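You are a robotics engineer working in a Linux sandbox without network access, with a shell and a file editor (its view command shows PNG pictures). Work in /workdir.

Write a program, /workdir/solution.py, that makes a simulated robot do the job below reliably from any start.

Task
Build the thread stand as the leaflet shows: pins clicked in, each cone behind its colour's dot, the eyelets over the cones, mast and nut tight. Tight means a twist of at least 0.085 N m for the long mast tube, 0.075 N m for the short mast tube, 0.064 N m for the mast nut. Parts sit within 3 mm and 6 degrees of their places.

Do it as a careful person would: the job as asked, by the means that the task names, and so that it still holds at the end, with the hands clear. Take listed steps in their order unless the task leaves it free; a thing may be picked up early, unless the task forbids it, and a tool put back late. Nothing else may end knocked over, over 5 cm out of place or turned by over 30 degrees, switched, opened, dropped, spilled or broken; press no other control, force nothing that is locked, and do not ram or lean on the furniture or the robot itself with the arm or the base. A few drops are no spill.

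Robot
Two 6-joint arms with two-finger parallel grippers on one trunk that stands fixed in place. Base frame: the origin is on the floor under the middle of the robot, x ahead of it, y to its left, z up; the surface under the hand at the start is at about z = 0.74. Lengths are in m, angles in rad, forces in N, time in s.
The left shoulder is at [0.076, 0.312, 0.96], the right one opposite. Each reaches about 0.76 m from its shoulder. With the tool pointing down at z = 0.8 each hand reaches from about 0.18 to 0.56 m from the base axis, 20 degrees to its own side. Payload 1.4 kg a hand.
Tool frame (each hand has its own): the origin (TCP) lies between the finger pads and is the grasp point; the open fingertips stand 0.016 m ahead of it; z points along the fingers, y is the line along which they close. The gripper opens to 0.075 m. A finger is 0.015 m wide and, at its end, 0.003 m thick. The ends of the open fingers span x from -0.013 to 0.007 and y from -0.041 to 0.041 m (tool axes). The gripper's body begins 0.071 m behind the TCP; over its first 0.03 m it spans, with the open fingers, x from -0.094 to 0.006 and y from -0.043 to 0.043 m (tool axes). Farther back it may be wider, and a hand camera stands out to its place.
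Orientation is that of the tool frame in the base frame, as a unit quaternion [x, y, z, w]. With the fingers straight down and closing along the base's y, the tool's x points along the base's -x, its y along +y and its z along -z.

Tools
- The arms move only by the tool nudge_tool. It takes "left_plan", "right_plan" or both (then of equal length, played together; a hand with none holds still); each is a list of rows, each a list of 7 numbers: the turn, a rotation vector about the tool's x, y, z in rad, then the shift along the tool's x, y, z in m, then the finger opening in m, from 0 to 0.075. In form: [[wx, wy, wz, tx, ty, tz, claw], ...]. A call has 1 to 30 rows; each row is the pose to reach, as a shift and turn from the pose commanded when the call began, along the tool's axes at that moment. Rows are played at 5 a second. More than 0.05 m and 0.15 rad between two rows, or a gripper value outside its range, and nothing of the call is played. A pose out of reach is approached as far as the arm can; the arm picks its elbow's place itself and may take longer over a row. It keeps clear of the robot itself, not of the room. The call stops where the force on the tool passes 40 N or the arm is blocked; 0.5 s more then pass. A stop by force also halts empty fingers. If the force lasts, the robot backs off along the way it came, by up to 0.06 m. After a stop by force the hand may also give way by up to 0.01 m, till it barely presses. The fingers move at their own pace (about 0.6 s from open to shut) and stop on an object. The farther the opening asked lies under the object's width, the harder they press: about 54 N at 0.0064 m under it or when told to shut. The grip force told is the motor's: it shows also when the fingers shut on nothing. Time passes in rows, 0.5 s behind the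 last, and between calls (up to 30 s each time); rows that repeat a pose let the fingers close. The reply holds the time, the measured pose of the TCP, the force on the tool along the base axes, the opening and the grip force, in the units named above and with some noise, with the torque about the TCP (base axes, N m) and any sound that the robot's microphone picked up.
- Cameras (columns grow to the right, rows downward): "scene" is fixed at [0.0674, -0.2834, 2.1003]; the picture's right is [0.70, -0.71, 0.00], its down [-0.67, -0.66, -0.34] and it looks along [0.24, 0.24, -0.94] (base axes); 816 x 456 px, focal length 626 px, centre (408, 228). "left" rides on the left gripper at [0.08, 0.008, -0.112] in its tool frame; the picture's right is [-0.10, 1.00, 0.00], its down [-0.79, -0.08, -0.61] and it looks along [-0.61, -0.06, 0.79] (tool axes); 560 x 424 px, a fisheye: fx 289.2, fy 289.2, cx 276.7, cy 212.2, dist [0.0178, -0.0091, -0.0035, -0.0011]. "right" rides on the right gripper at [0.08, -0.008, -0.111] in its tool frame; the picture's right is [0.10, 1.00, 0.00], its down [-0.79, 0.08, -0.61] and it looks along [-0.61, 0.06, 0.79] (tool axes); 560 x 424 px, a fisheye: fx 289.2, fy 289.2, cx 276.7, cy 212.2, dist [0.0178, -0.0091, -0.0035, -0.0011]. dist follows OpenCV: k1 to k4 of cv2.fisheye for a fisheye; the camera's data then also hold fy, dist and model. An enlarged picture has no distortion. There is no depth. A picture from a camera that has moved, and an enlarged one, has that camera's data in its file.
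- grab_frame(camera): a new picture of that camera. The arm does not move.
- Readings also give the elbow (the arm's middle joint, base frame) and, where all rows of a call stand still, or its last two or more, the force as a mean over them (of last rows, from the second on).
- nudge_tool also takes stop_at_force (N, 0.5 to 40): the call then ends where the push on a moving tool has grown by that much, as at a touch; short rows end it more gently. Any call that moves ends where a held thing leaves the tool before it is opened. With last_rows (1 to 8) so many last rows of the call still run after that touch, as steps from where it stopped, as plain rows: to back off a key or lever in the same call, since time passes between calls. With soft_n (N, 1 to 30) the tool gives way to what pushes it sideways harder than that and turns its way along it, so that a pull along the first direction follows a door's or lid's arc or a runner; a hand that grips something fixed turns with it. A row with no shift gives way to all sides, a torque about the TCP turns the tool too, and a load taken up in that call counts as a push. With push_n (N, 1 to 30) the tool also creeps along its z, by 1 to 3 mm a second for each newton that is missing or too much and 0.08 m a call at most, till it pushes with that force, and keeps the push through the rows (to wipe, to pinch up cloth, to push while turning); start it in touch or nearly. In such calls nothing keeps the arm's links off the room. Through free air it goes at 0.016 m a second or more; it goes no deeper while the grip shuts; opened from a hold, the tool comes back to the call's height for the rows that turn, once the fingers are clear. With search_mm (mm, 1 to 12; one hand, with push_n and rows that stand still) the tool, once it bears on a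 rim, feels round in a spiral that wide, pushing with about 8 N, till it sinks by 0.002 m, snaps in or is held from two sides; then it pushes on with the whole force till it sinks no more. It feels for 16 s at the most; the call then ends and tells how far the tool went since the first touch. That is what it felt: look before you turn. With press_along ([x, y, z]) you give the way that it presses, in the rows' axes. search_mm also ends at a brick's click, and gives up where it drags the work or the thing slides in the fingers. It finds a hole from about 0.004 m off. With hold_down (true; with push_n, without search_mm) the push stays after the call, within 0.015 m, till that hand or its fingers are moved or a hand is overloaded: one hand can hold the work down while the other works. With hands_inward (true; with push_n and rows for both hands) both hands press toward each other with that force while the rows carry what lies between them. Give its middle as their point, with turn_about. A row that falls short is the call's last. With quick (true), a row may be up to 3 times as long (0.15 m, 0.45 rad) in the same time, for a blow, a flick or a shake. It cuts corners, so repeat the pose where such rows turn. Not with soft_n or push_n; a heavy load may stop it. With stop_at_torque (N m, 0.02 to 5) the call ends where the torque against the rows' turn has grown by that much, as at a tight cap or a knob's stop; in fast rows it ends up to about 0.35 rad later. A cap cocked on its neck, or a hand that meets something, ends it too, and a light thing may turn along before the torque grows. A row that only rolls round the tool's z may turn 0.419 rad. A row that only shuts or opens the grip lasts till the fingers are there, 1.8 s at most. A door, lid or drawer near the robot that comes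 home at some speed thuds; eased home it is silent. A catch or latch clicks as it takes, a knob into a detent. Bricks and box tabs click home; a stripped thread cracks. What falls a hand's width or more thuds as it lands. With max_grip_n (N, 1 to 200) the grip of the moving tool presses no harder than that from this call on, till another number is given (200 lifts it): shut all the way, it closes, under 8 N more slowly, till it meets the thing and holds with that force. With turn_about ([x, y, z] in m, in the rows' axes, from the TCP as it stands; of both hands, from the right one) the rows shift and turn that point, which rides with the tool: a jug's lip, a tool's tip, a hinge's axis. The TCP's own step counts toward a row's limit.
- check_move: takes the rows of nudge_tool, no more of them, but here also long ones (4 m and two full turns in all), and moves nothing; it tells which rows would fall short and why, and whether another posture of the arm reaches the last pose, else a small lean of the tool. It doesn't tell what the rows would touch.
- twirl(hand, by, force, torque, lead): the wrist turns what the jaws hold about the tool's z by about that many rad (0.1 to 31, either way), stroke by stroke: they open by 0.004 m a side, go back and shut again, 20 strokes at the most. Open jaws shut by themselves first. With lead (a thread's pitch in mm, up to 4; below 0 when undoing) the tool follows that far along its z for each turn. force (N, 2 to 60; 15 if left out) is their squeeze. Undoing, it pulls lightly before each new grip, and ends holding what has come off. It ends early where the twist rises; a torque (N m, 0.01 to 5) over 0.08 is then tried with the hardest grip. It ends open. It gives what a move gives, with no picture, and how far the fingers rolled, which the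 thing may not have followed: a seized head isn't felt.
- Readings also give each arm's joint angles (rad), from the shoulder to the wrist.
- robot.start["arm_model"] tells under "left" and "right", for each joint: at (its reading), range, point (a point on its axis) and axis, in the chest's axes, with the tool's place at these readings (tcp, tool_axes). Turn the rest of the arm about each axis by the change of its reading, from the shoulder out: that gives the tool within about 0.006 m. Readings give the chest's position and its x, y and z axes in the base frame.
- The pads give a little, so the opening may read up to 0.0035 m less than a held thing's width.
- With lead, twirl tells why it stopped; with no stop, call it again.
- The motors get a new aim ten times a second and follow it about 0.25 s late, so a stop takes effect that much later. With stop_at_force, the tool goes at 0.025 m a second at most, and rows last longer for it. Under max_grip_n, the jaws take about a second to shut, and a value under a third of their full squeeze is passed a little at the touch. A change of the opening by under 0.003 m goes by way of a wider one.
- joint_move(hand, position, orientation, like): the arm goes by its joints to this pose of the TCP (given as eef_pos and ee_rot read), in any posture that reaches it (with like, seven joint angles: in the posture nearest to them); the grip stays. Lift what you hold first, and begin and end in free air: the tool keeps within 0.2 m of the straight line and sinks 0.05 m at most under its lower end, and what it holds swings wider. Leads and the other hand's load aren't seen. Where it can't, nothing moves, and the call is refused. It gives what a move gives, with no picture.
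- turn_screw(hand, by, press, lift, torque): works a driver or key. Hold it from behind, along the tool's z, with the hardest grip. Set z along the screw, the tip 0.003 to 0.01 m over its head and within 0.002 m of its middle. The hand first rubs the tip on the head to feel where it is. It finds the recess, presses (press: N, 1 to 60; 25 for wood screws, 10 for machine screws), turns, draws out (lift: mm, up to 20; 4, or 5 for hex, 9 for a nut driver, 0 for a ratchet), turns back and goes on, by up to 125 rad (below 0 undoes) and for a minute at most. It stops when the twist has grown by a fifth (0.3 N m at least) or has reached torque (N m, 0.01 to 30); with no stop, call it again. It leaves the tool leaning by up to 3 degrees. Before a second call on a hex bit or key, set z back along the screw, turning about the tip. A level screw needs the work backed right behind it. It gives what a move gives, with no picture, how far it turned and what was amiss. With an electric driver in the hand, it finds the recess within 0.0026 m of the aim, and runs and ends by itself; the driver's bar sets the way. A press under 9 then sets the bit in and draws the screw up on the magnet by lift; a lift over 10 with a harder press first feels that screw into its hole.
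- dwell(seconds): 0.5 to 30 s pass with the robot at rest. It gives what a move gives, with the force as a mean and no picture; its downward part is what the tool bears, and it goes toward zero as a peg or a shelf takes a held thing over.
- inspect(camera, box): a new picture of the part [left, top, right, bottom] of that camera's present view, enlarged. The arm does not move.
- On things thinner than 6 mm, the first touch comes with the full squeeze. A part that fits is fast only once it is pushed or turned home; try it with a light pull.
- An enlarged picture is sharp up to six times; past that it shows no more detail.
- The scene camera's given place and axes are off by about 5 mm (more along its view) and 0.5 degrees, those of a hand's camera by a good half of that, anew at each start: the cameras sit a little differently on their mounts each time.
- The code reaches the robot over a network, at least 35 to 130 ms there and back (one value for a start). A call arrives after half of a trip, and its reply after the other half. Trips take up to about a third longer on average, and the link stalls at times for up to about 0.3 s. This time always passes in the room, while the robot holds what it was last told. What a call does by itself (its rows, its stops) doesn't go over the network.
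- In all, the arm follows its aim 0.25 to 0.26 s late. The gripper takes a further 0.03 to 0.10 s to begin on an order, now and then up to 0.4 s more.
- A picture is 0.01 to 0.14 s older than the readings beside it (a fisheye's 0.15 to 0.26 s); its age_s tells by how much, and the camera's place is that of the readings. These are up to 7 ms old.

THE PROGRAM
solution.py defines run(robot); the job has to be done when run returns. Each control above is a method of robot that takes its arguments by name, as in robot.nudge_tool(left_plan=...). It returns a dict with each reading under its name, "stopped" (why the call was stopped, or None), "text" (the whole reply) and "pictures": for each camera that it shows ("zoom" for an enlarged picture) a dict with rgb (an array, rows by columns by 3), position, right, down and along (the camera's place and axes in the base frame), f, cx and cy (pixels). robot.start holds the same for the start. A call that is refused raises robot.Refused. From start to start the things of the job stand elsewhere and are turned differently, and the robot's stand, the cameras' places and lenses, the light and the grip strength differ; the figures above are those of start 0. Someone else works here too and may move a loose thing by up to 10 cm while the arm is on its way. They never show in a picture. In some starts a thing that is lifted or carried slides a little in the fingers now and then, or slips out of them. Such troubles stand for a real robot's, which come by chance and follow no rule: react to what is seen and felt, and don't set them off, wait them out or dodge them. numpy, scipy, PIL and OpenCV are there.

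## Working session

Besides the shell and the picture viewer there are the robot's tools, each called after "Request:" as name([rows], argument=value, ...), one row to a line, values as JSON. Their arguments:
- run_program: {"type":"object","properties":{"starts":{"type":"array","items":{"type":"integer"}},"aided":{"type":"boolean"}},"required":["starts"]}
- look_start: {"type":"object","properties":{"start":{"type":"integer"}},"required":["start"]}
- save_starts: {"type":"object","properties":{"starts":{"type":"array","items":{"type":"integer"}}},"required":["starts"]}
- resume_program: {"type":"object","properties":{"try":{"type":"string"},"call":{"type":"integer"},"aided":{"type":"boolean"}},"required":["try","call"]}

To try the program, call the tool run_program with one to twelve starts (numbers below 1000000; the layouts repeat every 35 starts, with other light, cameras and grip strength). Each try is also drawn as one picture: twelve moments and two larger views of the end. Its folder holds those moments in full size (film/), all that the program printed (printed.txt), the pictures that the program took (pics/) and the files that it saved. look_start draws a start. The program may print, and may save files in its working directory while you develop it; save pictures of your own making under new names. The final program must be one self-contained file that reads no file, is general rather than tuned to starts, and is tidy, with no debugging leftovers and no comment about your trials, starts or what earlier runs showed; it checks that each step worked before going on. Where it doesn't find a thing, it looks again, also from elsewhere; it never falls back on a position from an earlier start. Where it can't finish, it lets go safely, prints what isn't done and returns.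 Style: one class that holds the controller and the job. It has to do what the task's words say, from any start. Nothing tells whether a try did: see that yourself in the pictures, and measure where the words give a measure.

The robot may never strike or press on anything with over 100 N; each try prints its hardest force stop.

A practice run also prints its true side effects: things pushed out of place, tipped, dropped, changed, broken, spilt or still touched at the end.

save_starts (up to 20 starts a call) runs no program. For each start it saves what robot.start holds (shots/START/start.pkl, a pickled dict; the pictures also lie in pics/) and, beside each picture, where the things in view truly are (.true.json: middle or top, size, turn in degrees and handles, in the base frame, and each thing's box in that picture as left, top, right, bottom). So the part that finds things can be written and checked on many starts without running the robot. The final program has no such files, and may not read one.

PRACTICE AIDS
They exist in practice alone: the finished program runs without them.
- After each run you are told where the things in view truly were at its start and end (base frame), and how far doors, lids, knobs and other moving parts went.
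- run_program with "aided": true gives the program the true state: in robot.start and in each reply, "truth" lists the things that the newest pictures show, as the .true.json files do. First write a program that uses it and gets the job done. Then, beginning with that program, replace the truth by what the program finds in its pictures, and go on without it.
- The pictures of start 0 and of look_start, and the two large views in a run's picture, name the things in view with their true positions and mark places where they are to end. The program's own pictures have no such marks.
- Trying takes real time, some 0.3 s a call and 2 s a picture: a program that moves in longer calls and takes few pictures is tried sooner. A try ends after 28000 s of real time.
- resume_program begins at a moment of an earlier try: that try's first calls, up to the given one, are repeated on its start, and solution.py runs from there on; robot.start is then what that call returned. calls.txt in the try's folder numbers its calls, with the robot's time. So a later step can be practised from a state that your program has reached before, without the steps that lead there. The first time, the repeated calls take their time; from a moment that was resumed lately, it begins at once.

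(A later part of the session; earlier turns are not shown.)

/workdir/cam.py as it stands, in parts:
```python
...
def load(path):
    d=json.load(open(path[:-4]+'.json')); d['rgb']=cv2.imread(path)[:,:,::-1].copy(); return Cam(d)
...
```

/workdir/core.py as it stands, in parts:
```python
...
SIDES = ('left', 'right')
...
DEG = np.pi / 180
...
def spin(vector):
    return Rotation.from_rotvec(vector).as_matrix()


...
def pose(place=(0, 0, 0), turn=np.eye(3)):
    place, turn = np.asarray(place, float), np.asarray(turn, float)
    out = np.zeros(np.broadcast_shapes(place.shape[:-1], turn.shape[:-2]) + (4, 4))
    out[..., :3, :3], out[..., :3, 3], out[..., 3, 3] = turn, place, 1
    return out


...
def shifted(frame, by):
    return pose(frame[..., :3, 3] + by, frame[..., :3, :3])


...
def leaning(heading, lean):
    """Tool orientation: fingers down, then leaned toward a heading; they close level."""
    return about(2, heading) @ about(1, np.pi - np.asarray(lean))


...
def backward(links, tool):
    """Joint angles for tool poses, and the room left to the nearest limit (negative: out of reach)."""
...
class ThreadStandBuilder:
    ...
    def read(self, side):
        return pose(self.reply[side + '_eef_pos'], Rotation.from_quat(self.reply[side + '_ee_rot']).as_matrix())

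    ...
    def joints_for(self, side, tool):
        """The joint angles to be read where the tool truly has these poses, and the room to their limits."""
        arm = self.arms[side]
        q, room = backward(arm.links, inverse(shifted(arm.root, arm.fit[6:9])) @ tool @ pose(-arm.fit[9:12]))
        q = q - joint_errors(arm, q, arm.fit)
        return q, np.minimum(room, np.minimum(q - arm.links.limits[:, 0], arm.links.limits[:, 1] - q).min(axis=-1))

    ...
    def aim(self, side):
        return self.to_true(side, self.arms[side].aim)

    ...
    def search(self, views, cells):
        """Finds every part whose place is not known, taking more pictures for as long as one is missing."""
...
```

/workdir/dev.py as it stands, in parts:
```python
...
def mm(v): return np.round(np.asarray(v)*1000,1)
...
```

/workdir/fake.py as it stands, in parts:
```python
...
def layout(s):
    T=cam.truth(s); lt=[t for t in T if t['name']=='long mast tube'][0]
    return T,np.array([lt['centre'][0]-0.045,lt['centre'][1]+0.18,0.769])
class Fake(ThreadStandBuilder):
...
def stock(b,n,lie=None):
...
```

```bash
cd /workdir; awk '/^pin t/{n++} n>=4' runs/025_start212/out.txt | cut -c1-230 | head -90
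```

```text
pin t 804.9 call 392 left lean 45 1.1 
  pick left at [ 55.1 205.  -16.2] axis [ 0.02 -0.    1.  ] fit [-0.3  0.2  0.9] 0.53 103
  shut 7.0 57.5 [-0.1 -0.1 -1.4] TRUE [ 1.2 -1.  -0.2] tilt 1 yaw -90
  hover 0.54 0.0 heading -90
   marks left [4, 0, 1] [[-0.6, -0.7, 0.0], [-0.6, -0.8, -0.0], [-0.6, -1.0, -0.0]]
   marks right [4, 0, 1] [[-1.0, -0.7, 0.0], [-0.4, -0.2, -0.0], [-1.2, -0.1, -0.0]]
   held 2 ([0.3, -1.3, 0.0], [-0.3, -0.4], 0.74, 143) ([0.3, -1.3, 0.1], [-0.3, -0.5], 0.74, 143) TRUE [-1.7 -0.5  0.4] tilt 1 yaw -119
   feed 25.0  [ 3.8  1.7 25.4] [-0.  -0.4] [-0.2, -1.0, 0.9]
   feed 21.0  [ 2.4  1.2 21.1] [-0.1 -0.5] [1.0, -0.1, 1.3]
   feed 18.0  [ 0.8  0.8 18. ] [-0.1 -0.4] [1.8, -0.1, 0.3]
   feed 16.0  [ 1.1 -0.3 16.5] [-0.2 -0.4] [1.0, 0.4, 0.5]
   feed 14.0  [ 0.2 -0.1 14.2] [-0.2 -0.4] [0.1, -1.0, 1.0]
   feed 12.0  [-0.5  0.  11.9] [-0.2 -0.3] [0.6, -0.1, 0.8]
   feed 10.0  [ 0.  -0.6 11.1] [-0.2 -0.3] [-3.2, 2.4, 1.0]
   feed 8.0  [ 0.4  0.  10.7] [-0.2 -0.4] [-0.6, 0.5, 2.8]
   feed 6.0  [ 0.1 -0.9 10.5] [-0.2  0.1] [0.6, 0.8, 5.4]
   feed 6.0  [ 1.2 -4.9 11. ] [-0.3  0.7] [-1.7, 2.1, 2.4]
   feed 6.0  [ 1.9 -5.9 10.8] [-0.5  1.1] [-4.0, 1.2, 2.7]
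   feed 6.0  [ 1.6 -5.7 11. ] [-0.5  0.8] [-1.9, 1.4, 0.8]
  hover 0.54 0.0 heading -90
   marks left [4, 0, 1] [[0.0, -1.5, 0.0], [-0.2, -1.5, -0.0], [-0.1, -2.3, -0.0]]
   marks right [4, 0, 1] [[-1.6, 0.3, 0.0], [-1.1, 0.7, -0.0], [-1.8, 0.8, -0.0]]
   held 2 ([0.1, -0.6, -1.0], [-0.2, 0.1], 0.76, 143) ([0.1, -0.6, -1.0], [-0.2, 0.1], 0.77, 143) TRUE [-2.3 -0.7 -0.1] tilt 1 yaw -120
   feed 25.0  [ 4.1 -0.6 27.4] [-0.1  0. ] [-2.1, 0.7, -0.1]
   feed 21.0  [ 0.8 -0.6 19.7] [-0.  0.] [2.4, -1.4, -0.3]
   feed 18.0  [ 0.   0.3 17.6] [ 0.1 -0.1] [2.1, -1.0, 0.4]
   feed 16.0  [ 0.6  0.2 17.4] [0. 0.] [1.5, -0.4, 0.0]
   feed 14.0  [ 0.5  0.2 14.3] [-0.2  0. ] [-2.2, 0.7, 0.3]
   feed 12.0  [ 0.4 -0.3 13.1] [-0.2  0. ] [0.6, -0.4, 0.2]
   feed 10.0  [ 0.7 -0.2 11.3] [-0.2  0. ] [-2.6, 0.0, -0.6]
   feed 8.0  [ 0.6 -0.3 10.3] [-0.3  0.1] [2.4, 0.1, 4.0]
   feed 6.0  [ 0.2 -1.3  9.8] [-0.2  0.6] [2.5, 0.5, 6.3]
   feed 6.0  [ 1.4 -3.5 10.3] [-0.   0.9] [3.6, -0.4, 3.9]
   feed 6.0  [ 1.7 -3.7 10.1] [-0.1  0.7] [1.8, 0.0, 5.1]
   feed 6.0  [ 1.9 -3.8 10.1] [-0.2  0.7] [-2.1, 1.0, 3.0]
  hover 0.54 0.0 heading -90
   marks left [4, 0, 1] [[-0.0, -1.5, 0.0], [-0.2, -1.5, -0.0], [-0.2, -2.1, -0.0]]
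   marks right [4, 0, 1] [[-0.9, 0.4, 0.0], [-0.4, 0.8, -0.0], [-1.0, 0.7, -0.0]]
   held 2 ([-0.2, 0.5, -0.1], [0.2, 0.1], 0.76, 143) ([-0.2, 0.5, -0.1], [0.2, 0.1], 0.76, 143) TRUE [-2.1 -0.4 -0.2] tilt 1 yaw -120
   feed 25.0  [ 3.1 -1.2 28.5] [0.2 0. ] [1.6, 0.7, 0.1]
   feed 21.0  [ 1.2 -0.3 21.1] [ 0.4 -0.1] [-2.8, 1.7, -0.2]
   feed 18.0  [ 1.6  0.1 18.4] [0.2 0.1] [2.4, -0.4, 0.4]
   feed 16.0  [ 0.7 -0.7 16.4] [0.1 0. ] [0.7, -0.6, 0.6]
   feed 14.0  [-0.4 -0.  13.9] [0.2 0.1] [1.0, -0.8, 0.5]
   feed 12.0  [ 0.2  0.  12.9] [0.1 0. ] [0.5, 0.8, 0.2]
   feed 10.0  [ 0.3 -0.5 11.1] [0.1 0. ] [-0.2, 0.8, 0.9]
   feed 8.0  [ 0.1 -0.3 10.2] [0.1 0.2] [1.9, -0.6, 4.6]
   feed 6.0  [-0.1 -1.1  9.7] [0.3 0.6] [1.9, 0.8, 7.4]
   feed 6.0  [ 1.9 -3.1  9.7] [-0.2  1.1] [-0.2, -0.5, 5.0]
   feed 6.0  [ 2.4 -4.2  9.9] [-0.3  1.2] [-2.7, 2.0, 1.7]
   feed 6.0  [ 2.8 -4.8 10.1] [-0.5  1.1] [-2.9, 1.7, 2.7]
  hover 0.54 0.0 heading -90
   marks left [4, 0, 1] [[0.2, -0.9, 0.0], [0.1, -1.0, -0.0], [0.2, -1.4, -0.0]]
   marks right [4, 0, 1] [[-2.8, 0.1, 0.0], [-2.2, 0.5, -0.0], [-2.4, 0.9, -0.0]]
   held 2 ([0.4, 1.1, -0.1], [0.1, 0.2], 0.77, 148) ([0.4, 1.1, -0.1], [0.1, 0.2], 0.77, 148) TRUE [-2.5 -0.8 -0.1] tilt 1 yaw -121
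   feed 25.0  [ 4.1 -0.4 27.6] [-0.   0.1] [-0.6, 0.2, -0.1]
   feed 21.0  [ 1.5 -0.  19.9] [0.2 0. ] [3.0, -0.2, -0.2]
   feed 18.0  [ 0.1  0.3 16.2] [ 0.3 -0. ] [2.1, -1.2, -0.2]
   feed 16.0  [-0.4  0.2 14.9] [ 0.3 -0. ] [2.5, -0.9, 0.5]
   feed 14.0  [ 0.1  0.5 15.1] [ 0.3 -0.1] [-0.8, 2.0, 0.2]
   feed 12.0  [ 1.  -0.4 14.8] [0.1 0.1] [-2.1, 0.4, -0.1]
   feed 10.0  [ 0.6 -0.8 12.5] [0.1 0.1] [-0.2, -0.9, 0.6]
   feed 8.0  [-0.1 -0.1 10.7] [0.1 0. ] [1.8, -0.7, 1.6]
   feed 6.0  [ 0.1 -0.2 10.3] [ 0. -0.] [0.1, 1.4, 3.6]
   feed 6.0  [ 1.5 -2.9 10.4] [-0.2  0.9] [2.5, -1.1, 5.2]
   feed 6.0  [ 1.7 -3.2 10.4] [-0.2  0.6] [-4.0, 2.4, 0.6]
   feed 6.0  [ 2.1 -3.1 10.6] [-0.2  0.5] [1.1, -1.0, 3.8]
Stopped: there is no place to put down the pin. Not done: pin, holder, holder, holder, holder, blue cone, red cone, green cone, yellow cone, arm, nut.
While withdrawing: there is no place to put down the pin.
```

```bash
cd /workdir; grep -n -B4 -A14 "left the tool" runs/025_*/out.txt | cut -c1-250 | head -60; grep -h "^   held" runs/025_*/out.txt | awk '{print}' | cut -c1-200 | python -c "
import sys,re
for l in sys.stdin:
    m=re.search(r'\(\[(.*?)\], \[(.*?)\]',l); p=[float(x) for x in m[1].split(',')]; t=[float(x) for x in m[2].split(',')]
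    if max(map(abs,p))>4 or max(map(abs,t))>3: print(l,end='')
"
```

```text
runs/025_start213/out.txt-404-yellow cone t 1218.9 call 681 right lean 38 1.7 
runs/025_start213/out.txt-405-  pick right at [ -53.9 -264.9  -16.6] axis [0.02 0.   1.  ] fit [ 0.1 -0.2 -0.7] 0.67 123
runs/025_start213/out.txt-406-  shut 41.0 26.7 [-0.2 -0.  -0.6] TRUE [-0.6  1.2 -0.7] tilt 0 yaw -90
runs/025_start213/out.txt-407-  hover 1.04 0.0 heading 56
runs/025_start213/out.txt:408:   !! call 691 t 1234.9 stopped in row 2 (right hand): the held thing left the tool; the commanded pose is now the measured one
runs/025_start213/out.txt-409-   cand cone yellow [ -48. -261.   32.] 0 0.62 TRUE [-2.9 -1.1  0. ] tilt 0 yaw -89
runs/025_start213/out.txt-410-yellow cone t 1246.8 call 700 right lean 38 1.7 
runs/025_start213/out.txt-411-  pick right at [ -48.1 -260.9  -18. ] axis [ 0. -0.  1.] fit [-0.6  1.   1.2] 0.69 129
runs/025_start213/out.txt-412-  shut 40.7 26.3 [ 0.8  0.5 -0.3] TRUE [-1.8 -1.6 -1.2] tilt 0 yaw -89
runs/025_start213/out.txt-413-  hover 1.02 0.0 heading 55
runs/025_start213/out.txt-414-   guide right holder [0.  0.9 0.3] 0.78 39
runs/025_start213/out.txt-415-   guide left holder [1.6 0.4 0.3] 0.72 66
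runs/025_start213/out.txt-416-   held 2 ([-1.2, 0.5, 0.0], [1.9, 0.3], 0.72, 232) ([-1.2, 0.5, 0.0], [1.9, 0.3], 0.72, 232) TRUE [-2.3 -1.1  0.9] tilt 1 yaw -94
runs/025_start213/out.txt-417-   feed 100.0  [-2.7 -2.3 95.4] [1.2 0.4] [3.8, 2.0, -0.1]
runs/025_start213/out.txt-418-   feed 96.0  [ 0.4  0.2 97.3] [ 0.7 -0. ] [-3.4, -2.3, -1.6]
runs/025_start213/out.txt-419-   feed 93.0  [ 0.   0.2 94.2] [0.8 0. ] [-0.3, -0.3, 0.1]
runs/025_start213/out.txt-420-   feed 91.0  [-0.2 -0.2 90.5] [0.9 0.1] [-0.5, 0.4, -0.4]
runs/025_start213/out.txt-421-   feed 89.0  [-1.1 -0.4 88.3] [1.  0.2] [0.6, 1.5, -0.7]
runs/025_start213/out.txt-422-   feed 87.0  [-0.8 -0.7 86.4] [1.1 0.2] [-3.0, -1.3, -0.5]
   held 2 ([1.9, -4.4, -2.5], [-0.5, 0.4], 0.6, 145) ([1.9, -4.4, -2.5], [-0.5, 0.4], 0.59, 145) TRUE [0.7 4.6 3.3] tilt 1 yaw -75
   held 2 ([-1.9, 0.5, 1.3], [-4.3, 0.0], 0.49, 92) ([-6.2, 0.5, 0.9], [-0.7, -0.4], 0.75, 83) TRUE [-6.1 -1.7 -0.2] tilt 2 yaw 106
   held 2 ([-0.5, -1.3, 1.5], [-0.3, 6.7], 0.77, 102) ([-0.5, -1.3, 1.5], [-0.3, 6.7], 0.77, 98) TRUE [-2.6 -0.6  0.3] tilt 7 yaw 126
   held 2 ([0.1, 2.8, -5.0], [0.1, -1.0], 0.65, 247) ([0.1, 2.8, -5.0], [0.1, -1.0], 0.66, 246) TRUE [-1.7 -1.9 -0. ] tilt 1 yaw -76
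   held 1 ([-0.1, -1.0, -0.1], [3.1, -0.6], 0.7, 24) ([5.3, -4.3, -0.2], [0.3, 1.6], 0.78, 21) TRUE [-3.5  0.8  0.5] tilt 1 yaw -162
```

```bash
cd /workdir; for s in 210 215 219; do grep -E "tighten|stroke|seen|plate|^(arm|nut)" runs/025_start$s/out.txt | awk '/tighten/{print; n=0; next} /stroke/{buf[n++]=$0; next} {for(i=(n>4?n-4:0);i<n;i++)print buf[i]; if(n>0)print; else if($0~/^(arm|nut)/ || last~/^arm/)print; n=0; last=$0}' | cut -c1-170; done; ls runs/025_start210 | head -30
```

```text
  tighten right 18 [-0.1 -0.5 -0.4] 0.59 TRUE [-2.   0.   4.5] tilt 0 yaw -119
   stroke 17 2.48 0 16.0 0.05 [-1.0, -3.1, 0.4] [-0.3  1.2  0.7]
   stroke 17 2.83 0 16.2 0.09 [-2.5, -2.9, 0.6] [-0.1  0.9  0.7]
   stroke 2 2.87 1 15.9 -0.09 [-3.2, -0.8, 0.1] [0. 0. 0.]
   stroke 1 2.9 2 15.9 -0.11 [-4.1, -0.2, -1.0] [0. 0. 0.]
  seen right [-1.  -1.3  0.9] [0.6 0.5 0. ] 0.68 147 TRUE [-2.   0.   0.5] tilt 0 yaw -73
  tighten right 18 [ 1.3 -0.9 -0.5] 0.68 TRUE [-1.2 -0.6  4. ] tilt 0 yaw -94
   stroke 17 2.48 0 12.8 0.02 [-2.4, -2.7, -0.6] [-0.7  0.   1.8]
   stroke 17 2.83 0 12.7 0.08 [-1.7, -3.4, 0.6] [ 0.4 -0.5  1.9]
   stroke 2 2.87 1 12.8 -0.07 [-2.5, 0.4, -2.2] [0. 0. 0.]
   stroke 1 2.9 2 12.9 -0.14 [-4.3, 0.1, 0.1] [0. 0. 0.]
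  seen right [ 0.3 -1.2 -0.4] [0.9 0.5 0. ] 0.61 115 TRUE [-1.2 -0.6  0. ] tilt 0 yaw -53
arm t 1197.1 call 691 right lean 52 2.0 
  seen right [ 0.6  0.9 -0.3] [0.6 0.1 0.9] 0.63 156 TRUE [-1.9 -0.2  0. ] tilt 0 yaw -89
nut t 1235.0 call 719 left lean 52 4.2 
  tighten right 16 [-0.3 -1.6  1.2] 0.5 TRUE [-2.9 -0.2  6. ] tilt 0 yaw 166
   stroke 15 5.62 0 23.0 0.05 [-3.0, -2.3, -0.1] [ 0.5 -0.5  3. ]
   stroke 15 5.94 0 23.1 0.06 [-2.2, -2.8, 0.3] [-0.3  0.5  2.3]
   stroke 11 6.17 1 22.9 -0.08 [1.6, 2.9, 2.6] [0. 0. 0.]
   stroke 2 6.21 2 22.7 -0.06 [-3.3, 0.1, 0.2] [0. 0. 0.]
  seen right [ 0.1 -0.6 -0.1] [-0.7  0.5  0. ] 0.77 39 TRUE [-2.9 -1.2  0. ] tilt 0 yaw 89
  tighten right 18 [ 0.2  1.9 -1.4] 0.53 TRUE [-1.   0.   4.5] tilt 0 yaw -135
   stroke 17 2.48 0 15.7 0.05 [-0.4, -2.5, -1.7] [-0.4 -0.   0.1]
   stroke 17 2.83 0 15.9 0.04 [-0.7, -3.4, -2.5] [-1.1  0.4 -0.3]
   stroke 4 2.92 1 15.9 -0.11 [-3.2, -0.5, -2.3] [0. 0. 0.]
   stroke 1 2.94 2 16.0 -0.11 [-3.3, -0.9, 0.1] [0. 0. 0.]
  seen right [1.1 0.7 0. ] [0.9 1.7 0. ] 0.5 145 TRUE [-1.   0.   0.5] tilt 0 yaw -104
  tighten right 18 [ 4.2  0.2 -1.8] 0.62 TRUE [ 0.4 -1.3  4. ] tilt 0 yaw -123
   stroke 17 2.48 0 12.8 0.03 [-0.9, -3.3, 0.2] [-1.5  0.5 -0.8]
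   stroke 17 2.83 0 12.9 0.06 [-1.5, -3.6, -0.1] [-0.5  0.2 -0.9]
   stroke 2 2.87 1 12.6 -0.12 [-0.6, -0.3, 0.6] [0. 0. 0.]
   stroke 1 2.9 2 12.4 -0.11 [-2.6, 0.5, 0.4] [0. 0. 0.]
  seen right [1.7 3.2 0.8] [0.6 1.7 0. ] 0.5 82 TRUE [ 0.4 -1.3  0. ] tilt 0 yaw -79
arm t 1249.9 call 749 right lean 45 1.8 
  seen right [3.5 1.  0.1] [0.8 0.9 1. ] 0.55 169 TRUE [-0.8 -0.2  0. ] tilt 0 yaw -89
nut t 1291.3 call 778 left lean 38 3.4 
  tighten right 18 [2.9 2.  0.2] 0.36 TRUE [-1.8  0.8  6. ] tilt 0 yaw 157
   stroke 17 5.67 0 22.9 0.09 [0.5, -3.7, -0.9] [-1.  -1.2 -4.1]
   stroke 17 6.02 0 23.0 0.06 [-0.7, -3.3, 0.6] [-1.3 -0.9 -2.7]
   stroke 6 6.15 1 23.5 -0.08 [-1.6, -1.3, -3.7] [0. 0. 0.]
   stroke 2 6.19 2 22.9 -0.08 [-1.7, -0.4, 0.1] [0. 0. 0.]
  seen right [1.7 1.9 6.1] [-0.5  1.  -0. ] 0.64 39 TRUE [-3.8 -0.2  0. ] tilt 0 yaw 87
  tighten left 18 [1.3 1.2 0.6] 0.66 TRUE [-2.   0.   4.5] tilt 0 yaw -159
   stroke 17 2.48 0 16.1 -0.01 [-4.3, 0.3, -0.2] [-0.4 -0.3  1.4]
   stroke 17 2.83 0 16.3 0.06 [-4.5, -1.1, 0.2] [-0.3 -1.2  0.2]
   stroke 3 2.9 1 15.9 -0.06 [-1.8, 1.2, -1.9] [0. 0. 0.]
   stroke 0 2.9 2 15.9 -0.07 [-1.6, 2.2, -0.5] [0. 0. 0.]
  seen left [-1.5  0.1  0.5] [ 0.   0.7 -0. ] 0.65 146 TRUE [-2.   1.   0.5] tilt 0 yaw -114
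  tighten left 18 [ 1.9  2.2 -1.3] 0.65 TRUE [-2.1  1.2  4. ] tilt 0 yaw -159
   stroke 17 2.48 0 12.7 0.05 [-4.2, -2.8, -3.4] [-0.3 -1.5  0.3]
   stroke 17 2.83 0 12.8 0.12 [-4.6, -1.7, -4.3] [-0.1 -1.7  0.4]
   stroke 2 2.87 1 12.7 -0.1 [-2.1, 2.2, -2.6] [0. 0. 0.]
   stroke 6 3.0 2 11.5 -0.14 [-0.7, 2.1, -0.3] [0. 0. 0.]
  seen left [-2.1  0.6  0.2] [ 0.   0.7 -0. ] 0.7 117 TRUE [-2.1  1.2  0. ] tilt 0 yaw -114
arm t 1459.6 call 879 left lean 52 1.9 
  seen left [ 2.5 -0.8  1.2] [-0.5 -0.2  1.5] 0.63 146 TRUE [-0.1  0.1 -0. ] tilt 0 yaw -88
nut t 1497.3 call 908 left lean 52 3.7 
  tighten left 16 [ 1.8  0.8 -0.5] 0.56 TRUE [-2.1  1.1  6. ] tilt 0 yaw 155
   stroke 15 5.62 0 22.8 0.03 [-3.4, -1.5, 0.1] [-0.8  1.   0.2]
   stroke 15 5.94 0 23.2 0.08 [3.6, -0.9, 2.3] [-0.2  1.3  2.6]
   stroke 11 6.17 1 22.8 -0.05 [2.6, -0.7, 1.2] [0. 0. 0.]
   stroke 1 6.19 2 22.8 -0.11 [-2.4, 3.3, -2.3] [0. 0. 0.]
  seen left [-1.2  1.6 -0.2] [-0.1  0.9  0. ] 0.67 37 TRUE [-2.1  1.1 -0. ] tilt 0 yaw 88
calls.txt
e0.pkl
e1.pkl
e10.pkl
e11.pkl
e12.pkl
e13.pkl
e14.pkl
e15.pkl
e16.pkl
e2.pkl
e3.pkl
e4.pkl
e5.pkl
e6.pkl
e7.pkl
e8.pkl
e9.pkl
film
film.png
log.pkl
out.txt
pics
printed.txt
solution.py
```

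```bash
cd /workdir; cat > /tmp/a1.py <<'E'
import sys; sys.path.insert(0,'/workdir')
from fake import *
for n in range(35):
    T,O=layout(n); a=[t for t in T if t['name']=='thread guide arm'][0]
    print(n,mm(O[:2]),'arm',mm(np.array(a['centre'])-O),a['yaw'],end=' | ' if n%2==0 else '\n')
print()
for n in (1,14,20,34):
    b=Fake(n); stock(b,n,0); print('layout',n,mm(b.O))
    for side in SIDES:
        for off in (0,0.055,0.075):
          for dh in (0,10):
            h=-SIGN[side]*(90-dh)*DEG; row=[]
            for lean in (30,38,45,52,57,60,67):
                g=pose([0,SIGN[side]*off,0.011],leaning(h,lean*DEG))@pose(-0.008*UP)
                q,room=b.joints_for(side,shifted(pose(STUD+0.195*UP),np.outer([0,0.044],UP))@g); row.append('%5.2f/%5.2f'%tuple(room))
                if lean==45: q45=np.round(q[1]/DEG)
            print('  ',side,off,dh,*row,q45)
E
python /tmp/a1.py
```

```text
0 [505. -80.] arm [-118.    0.   -3.] -90.0 | 1 [505. -30.] arm [-118.    0.   -3.] -90.0
2 [ 505. -130.] arm [-118.    0.   -3.] -90.0 | 3 [505. -80.] arm [-118.    0.   -3.] -90.0
4 [405. -30.] arm [-118.    0.   -3.] -90.0 | 5 [405.  20.] arm [-118.    0.   -3.] -90.0
6 [455.  20.] arm [-118.    0.   -3.] -90.0 | 7 [405.  20.] arm [-118.    0.   -3.] -90.0
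8 [405. -30.] arm [-118.    0.   -3.] -90.0 | 9 [505.  70.] arm [-118.    0.   -3.] -90.0
10 [405.  70.] arm [-118.    0.   -3.] -90.0 | 11 [405. -30.] arm [-118.    0.   -3.] -90.0
12 [455. -30.] arm [-118.    0.   -3.] -90.0 | 13 [405.  20.] arm [-118.    0.   -3.] -90.0
14 [505. -30.] arm [-118.    0.   -3.] -90.0 | 15 [505. -80.] arm [-118.    0.   -3.] -90.0
16 [405.  20.] arm [-118.    0.   -3.] -90.0 | 17 [455.  20.] arm [-118.    0.   -3.] -90.0
18 [455. -30.] arm [-118.    0.   -3.] -90.0 | 19 [505. -80.] arm [-118.    0.   -3.] -90.0
20 [505.  20.] arm [-118.    0.   -3.] -90.0 | 21 [405.  20.] arm [-118.    0.   -3.] -90.0
22 [355. -30.] arm [-118.    0.   -3.] -90.0 | 23 [405.  20.] arm [-118.    0.   -3.] -90.0
24 [455. -30.] arm [-118.    0.   -3.] -90.0 | 25 [505. -80.] arm [-118.    0.   -3.] -90.0
26 [455. -80.] arm [-118.    0.   -3.] -90.0 | 27 [455.  70.] arm [-118.    0.   -3.] -90.0
28 [405. -30.] arm [-118.    0.   -3.] -90.0 | 29 [455. -30.] arm [-118.    0.   -3.] -90.0
30 [405.  20.] arm [-118.    0.   -3.] -90.0 | 31 [405.  70.] arm [-118.    0.   -3.] -90.0
32 [ 405. -130.] arm [-118.    0.   -3.] -90.0 | 33 [455.  70.] arm [-118.    0.   -3.] -90.0
34 [505.  20.] arm [-118.    0.   -3.] -90.0 | 
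layout 1 [505. -30. 769.]
   left 0 0 -0.59/-0.70 -0.50/-0.60 -0.41/-0.52 -0.33/-0.43 -0.26/-0.36  0.04/-0.32  0.38/ 0.09 [-26.  60.  14.  82.  40.  56.]
   left 0 10 -0.53/-0.64 -0.41/-0.52 -0.30/-0.41  0.16/-0.30  0.40/ 0.08  0.51/ 0.27  0.64/ 0.55 [-27.  59.  14.  76.  34.  43.]
   left 0.055 0 -0.50/-0.60 -0.42/-0.52 -0.34/-0.45 -0.27/-0.37  0.07/-0.32  0.21/-0.28  0.44/ 0.17 [-20.  59.  14.  88.  41.  62.]
   left 0.055 10 -0.43/-0.54 -0.32/-0.43  0.01/-0.34  0.37/-0.02  0.53/ 0.29  0.62/ 0.41  0.56/ 0.56 [-21.  58.  14.  80.  37.  49.]
   left 0.075 0 -0.47/-0.58 -0.39/-0.50 -0.33/-0.43 -0.26/-0.36  0.11/-0.31  0.22/-0.28  0.42/ 0.16 [-18.  59.  14.  90.  42.  65.]
   left 0.075 10 -0.40/-0.51 -0.30/-0.41  0.12/-0.32  0.41/ 0.06  0.56/ 0.32  0.64/ 0.43  0.53/ 0.53 [-19.  58.  14.  82.  38.  52.]
   right 0 0 -0.49/-0.60 -0.41/-0.52 -0.34/-0.45 -0.27/-0.37  0.08/-0.32  0.21/-0.28  0.44/ 0.17 [ 20.  59.  14.  88. -42. -63.]
   right 0 10 -0.43/-0.54 -0.32/-0.43  0.04/-0.33  0.38/-0.00  0.54/ 0.29  0.63/ 0.42  0.56/ 0.56 [ 21.  58.  14.  81. -37. -50.]
   right 0.055 0 -0.42/-0.53 -0.36/-0.47 -0.30/-0.41 -0.14/-0.35  0.12/-0.31  0.21/-0.28  0.38/ 0.06 [ 14.  58.  14.  94. -43. -70.]
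   right 0.055 10 -0.35/-0.46 -0.26/-0.37  0.23/-0.29  0.45/ 0.14  0.58/ 0.35  0.59/ 0.45  0.48/ 0.48 [ 15.  57.  14.  86. -40. -57.]
   right 0.075 0 -0.40/-0.51 -0.34/-0.45 -0.29/-0.40 -0.14/-0.35  0.09/-0.31  0.17/-0.29  0.32/-0.07 [ 12.  58.  14.  96. -44. -73.]
   right 0.075 10 -0.33/-0.44 -0.12/-0.36  0.26/-0.28  0.46/ 0.15  0.58/ 0.34  0.57/ 0.44  0.46/ 0.46 [ 12.  57.  14.  88. -41. -60.]
layout 14 [505. -30. 769.]
   left 0 0 -0.59/-0.70 -0.50/-0.60 -0.41/-0.51 -0.33/-0.42 -0.26/-0.36  0.05/-0.32  0.38/ 0.09 [-26.  60.  14.  82.  40.  56.]
   left 0 10 -0.53/-0.64 -0.41/-0.52 -0.30/-0.41  0.17/-0.30  0.40/ 0.09  0.51/ 0.27  0.64/ 0.56 [-27.  59.  14.  76.  34.  43.]
   left 0.055 0 -0.50/-0.60 -0.41/-0.52 -0.34/-0.45 -0.27/-0.37  0.08/-0.32  0.21/-0.28  0.44/ 0.18 [-20.  59.  14.  88.  41.  62.]
   left 0.055 10 -0.43/-0.54 -0.32/-0.43  0.02/-0.33  0.37/-0.02  0.54/ 0.29  0.62/ 0.41  0.56/ 0.56 [-21.  58.  14.  80.  37.  49.]
   left 0.075 0 -0.47/-0.57 -0.39/-0.50 -0.32/-0.43 -0.26/-0.36  0.11/-0.31  0.23/-0.28  0.42/ 0.17 [-18.  59.  14.  90.  42.  65.]
   left 0.075 10 -0.40/-0.51 -0.30/-0.41  0.12/-0.31  0.41/ 0.07  0.56/ 0.32  0.64/ 0.44  0.53/ 0.53 [-19.  58.  14.  82.  38.  52.]
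   right 0 0 -0.49/-0.59 -0.41/-0.52 -0.34/-0.44 -0.27/-0.37  0.09/-0.31  0.22/-0.28  0.44/ 0.18 [ 20.  59.  14.  88. -42. -63.]
   right 0 10 -0.42/-0.53 -0.32/-0.43  0.06/-0.33  0.38/ 0.01  0.54/ 0.30  0.63/ 0.42  0.56/ 0.56 [ 21.  58.  14.  81. -37. -50.]
   right 0.055 0 -0.42/-0.53 -0.35/-0.46 -0.30/-0.41 -0.11/-0.35  0.13/-0.31  0.21/-0.28  0.38/ 0.07 [ 14.  58.  14.  94. -43. -70.]
   right 0.055 10 -0.35/-0.46 -0.26/-0.37  0.24/-0.29  0.46/ 0.15  0.59/ 0.35  0.59/ 0.45  0.48/ 0.48 [ 15.  57.  14.  86. -40. -57.]
   right 0.075 0 -0.40/-0.51 -0.34/-0.45 -0.29/-0.40 -0.11/-0.35  0.10/-0.31  0.18/-0.29  0.33/-0.05 [ 12.  58.  14.  96. -44. -73.]
   right 0.075 10 -0.33/-0.44 -0.09/-0.36  0.26/-0.28  0.47/ 0.16  0.59/ 0.35  0.57/ 0.44  0.46/ 0.46 [ 12.  57.  14.  88. -41. -60.]
layout 20 [505.  20. 769.]
   left 0 0 -0.51/-0.61 -0.42/-0.53 -0.35/-0.46 -0.28/-0.38  0.05/-0.32  0.20/-0.28  0.43/ 0.17 [-21.  59.  14.  87.  41.  62.]
   left 0 10 -0.44/-0.55 -0.33/-0.44 -0.03/-0.34  0.35/-0.07  0.52/ 0.27  0.61/ 0.40  0.57/ 0.57 [-22.  58.  14.  80.  37.  49.]
   left 0.055 0 -0.43/-0.54 -0.36/-0.47 -0.31/-0.41 -0.17/-0.35  0.12/-0.31  0.22/-0.28  0.39/ 0.09 [-15.  58.  14.  93.  43.  69.]
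   left 0.055 10 -0.36/-0.48 -0.27/-0.38  0.21/-0.29  0.45/ 0.13  0.58/ 0.34  0.60/ 0.45  0.49/ 0.49 [-16.  57.  14.  85.  40.  56.]
   left 0.075 0 -0.41/-0.52 -0.35/-0.46 -0.30/-0.41 -0.14/-0.35  0.11/-0.31  0.19/-0.29  0.35/ 0.00 [-13.  58.  14.  95.  44.  72.]
   left 0.075 10 -0.34/-0.45 -0.25/-0.36  0.24/-0.28  0.46/ 0.15  0.58/ 0.35  0.58/ 0.44  0.47/ 0.47 [-14.  57.  14.  87.  40.  58.]
   right 0 0 -0.57/-0.68 -0.48/-0.59 -0.40/-0.50 -0.31/-0.41 -0.25/-0.35  0.09/-0.31  0.40/ 0.12 [ 25.  60.  14.  83. -40. -57.]
   right 0 10 -0.51/-0.62 -0.39/-0.50 -0.29/-0.39  0.22/-0.28  0.43/ 0.14  0.54/ 0.30  0.63/ 0.58 [ 26.  59.  14.  76. -35. -44.]
   right 0.055 0 -0.48/-0.59 -0.40/-0.51 -0.33/-0.44 -0.26/-0.37  0.09/-0.31  0.22/-0.28  0.43/ 0.17 [ 19.  59.  14.  89. -42. -64.]
   right 0.055 10 -0.42/-0.53 -0.31/-0.42  0.07/-0.32  0.39/ 0.03  0.55/ 0.31  0.63/ 0.42  0.55/ 0.55 [ 20.  58.  14.  81. -38. -51.]
   right 0.075 0 -0.45/-0.56 -0.38/-0.49 -0.32/-0.42 -0.25/-0.36  0.12/-0.31  0.23/-0.28  0.41/ 0.15 [ 17.  59.  14.  91. -42. -66.]
   right 0.075 10 -0.39/-0.50 -0.29/-0.40  0.16/-0.31  0.43/ 0.09  0.57/ 0.33  0.62/ 0.44  0.52/ 0.52 [ 18.  57.  14.  83. -39. -53.]
layout 34 [505.  20. 769.]
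   left 0 0 -0.50/-0.61 -0.42/-0.53 -0.35/-0.45 -0.27/-0.38  0.06/-0.32  0.20/-0.28  0.44/ 0.17 [-21.  59.  14.  87.  41.  62.]
   left 0 10 -0.44/-0.55 -0.33/-0.44 -0.02/-0.34  0.36/-0.06  0.53/ 0.28  0.61/ 0.40  0.57/ 0.57 [-22.  58.  14.  80.  37.  49.]
   left 0.055 0 -0.43/-0.54 -0.36/-0.47 -0.31/-0.41 -0.16/-0.35  0.12/-0.31  0.22/-0.28  0.40/ 0.10 [-15.  58.  14.  93.  43.  69.]
   left 0.055 10 -0.36/-0.47 -0.27/-0.38  0.21/-0.29  0.45/ 0.13  0.58/ 0.35  0.60/ 0.45  0.49/ 0.49 [-16.  57.  14.  85.  40.  56.]
   left 0.075 0 -0.41/-0.52 -0.35/-0.46 -0.30/-0.40 -0.13/-0.35  0.11/-0.31  0.19/-0.29  0.35/ 0.01 [-13.  58.  14.  95.  44.  72.]
   left 0.075 10 -0.34/-0.45 -0.25/-0.36  0.25/-0.28  0.46/ 0.15  0.58/ 0.35  0.58/ 0.44  0.47/ 0.47 [-14.  57.  14.  87.  40.  58.]
   right 0 0 -0.57/-0.68 -0.48/-0.59 -0.40/-0.50 -0.31/-0.41 -0.25/-0.35  0.09/-0.31  0.40/ 0.12 [ 25.  60.  14.  83. -40. -57.]
   right 0 10 -0.51/-0.62 -0.40/-0.50 -0.29/-0.39  0.22/-0.28  0.43/ 0.14  0.53/ 0.30  0.63/ 0.58 [ 26.  59.  14.  76. -35. -44.]
   right 0.055 0 -0.48/-0.59 -0.40/-0.51 -0.33/-0.44 -0.26/-0.37  0.09/-0.31  0.22/-0.28  0.43/ 0.17 [ 19.  59.  14.  89. -42. -63.]
   right 0.055 10 -0.42/-0.53 -0.31/-0.42  0.07/-0.33  0.39/ 0.03  0.55/ 0.31  0.63/ 0.42  0.55/ 0.55 [ 20.  58.  14.  81. -38. -51.]
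   right 0.075 0 -0.45/-0.56 -0.38/-0.49 -0.32/-0.42 -0.25/-0.36  0.12/-0.31  0.22/-0.28  0.41/ 0.15 [ 17.  59.  14.  91. -42. -66.]
   right 0.075 10 -0.39/-0.50 -0.29/-0.40  0.16/-0.31  0.42/ 0.09  0.57/ 0.33  0.62/ 0.44  0.52/ 0.52 [ 18.  57.  14.  83. -39. -53.]
```

```bash
cd /workdir; grep -h "^  shut" runs/025_*/out.txt | cut -c1-60 | paste - - - | column -t -s$'\t'; cat > /tmp/m1.py <<'E'
import sys; sys.path.insert(0,'/workdir')
from dev import *
for s in (210,212,213,215,219,220):
    L=pickle.load(open(f'runs/025_start{s}/log.pkl','rb')); st=L['start']
    b=ThreadStandBuilder(Record(start=st)); aim={k:b.arms[k].aim for k in SIDES}; E={k:[] for k in SIDES}; D={k:[] for k in SIDES}
    for name,a,r in L['log']:
        if name!='nudge_tool': continue
        b.reply=r
        for k in SIDES:
            if k+'_plan' in a:
                row=a[k+'_plan'][-1]; old=aim[k]; aim[k]=old@pose(row[3:6],spin(row[:3]))
                if r['stopped'] or 'out of reach' in r['text']: aim[k]=b.read(k)
                elif np.linalg.norm(row[3:6])>0.04:
                    E[k].append(b.read(k)[:3,3]-aim[k][:3,3]); D[k].append(backward(b.arms[k].links,b.read(k))[0]-backward(b.arms[k].links,aim[k])[0])
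    for k in SIDES:
        e=np.array(E[k]); d=np.array(D[k])/DEG; print(s,k,len(e),'mean',mm(e.mean(0)),'sd',mm(e.std(0)),'max',mm(np.linalg.norm(e,axis=1).max()),'dq mean',d.mean(0).round(2),'sd',d.std(0).round(2))
E
python /tmp/m1.py
```

```text
210 left 88 mean [ 0.8 -0.4  1.8] sd [1.8 1.5 2.5] max 10.7 dq mean [-0.05 -0.08 -0.24  0.13  0.01  0.08] sd [0.2  0.32 0.63 0.53 0.33 0.38]
210 right 88 mean [ 0.1 -0.7  0.3] sd [1.9 1.4 1.4] max 5.3 dq mean [-0.11  0.04 -0.12  0.18 -0.18 -0.43] sd [0.25 0.49 0.72 0.65 0.36 0.52]
212 left 53 mean [ 0.6 -0.   0.1] sd [2.2 1.2 1.5] max 7.3 dq mean [-0.02  0.09 -0.26  0.17 -0.09 -0.1 ] sd [0.23 0.42 0.74 0.5  0.35 0.44]
212 right 57 mean [ 0.  -0.7  0.3] sd [2.1 1.6 1.3] max 12.9 dq mean [-0.1  -0.07  0.06 -0.02 -0.11 -0.28] sd [0.27 0.46 0.69 0.61 0.31 0.54]
213 left 86 mean [1.  0.  0.2] sd [1.6 1.3 1.7] max 5.7 dq mean [-0.03 -0.1   0.09 -0.32 -0.18 -0.02] sd [0.17 0.39 0.52 0.51 0.41 0.36]
213 right 106 mean [ 0.6 -0.7 -0.4] sd [1.6 1.4 1.4] max 6.1 dq mean [-0.13  0.04  0.1  -0.23 -0.12 -0.38] sd [0.28 0.44 0.61 0.65 0.4  0.63]
215 left 111 mean [1.8 1.2 0.5] sd [2.1 1.6 1.5] max 7.5 dq mean [ 0.19 -0.04 -0.06 -0.13 -0.11  0.19] sd [0.33 0.28 0.49 0.58 0.35 0.5 ]
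215 right 84 mean [ 0.8 -0.9 -0.5] sd [4.1 2.5 1.4] max 27.8 dq mean [-0.05  0.12 -0.   -0.06  0.05 -0.46] sd [0.23 0.57 0.83 1.47 0.37 0.6 ]
219 left 117 mean [-0.7 -0.5  0.1] sd [3.3 1.8 2.2] max 9.7 dq mean [-0.02 -0.37  0.64 -0.71 -0.2  -0.84] sd [0.32 0.78 1.34 1.18 0.42 0.8 ]
219 right 137 mean [ 2.8 -2.3 -3.4] sd [3.1 2.6 3.4] max 14.8 dq mean [-0.24  0.41  0.17 -0.7   0.3  -0.11] sd [0.45 0.65 0.74 0.83 0.39 0.53]
220 left 95 mean [-1.4  0.8  0.4] sd [1.9 1.5 1.4] max 7.3 dq mean [ 0.08 -0.37  0.37 -0.03 -0.2  -0.21] sd [0.23 0.51 0.6  0.49 0.37 0.53]
220 right 54 mean [ 0.8 -0.5 -1.1] sd [1.6 1.1 2.2] max 7.2 dq mean [-0.03  0.06  0.18 -0.28  0.08 -0.06] sd [0.23 0.29 0.42 0.59 0.34 0.38]bash: column: command not found
```

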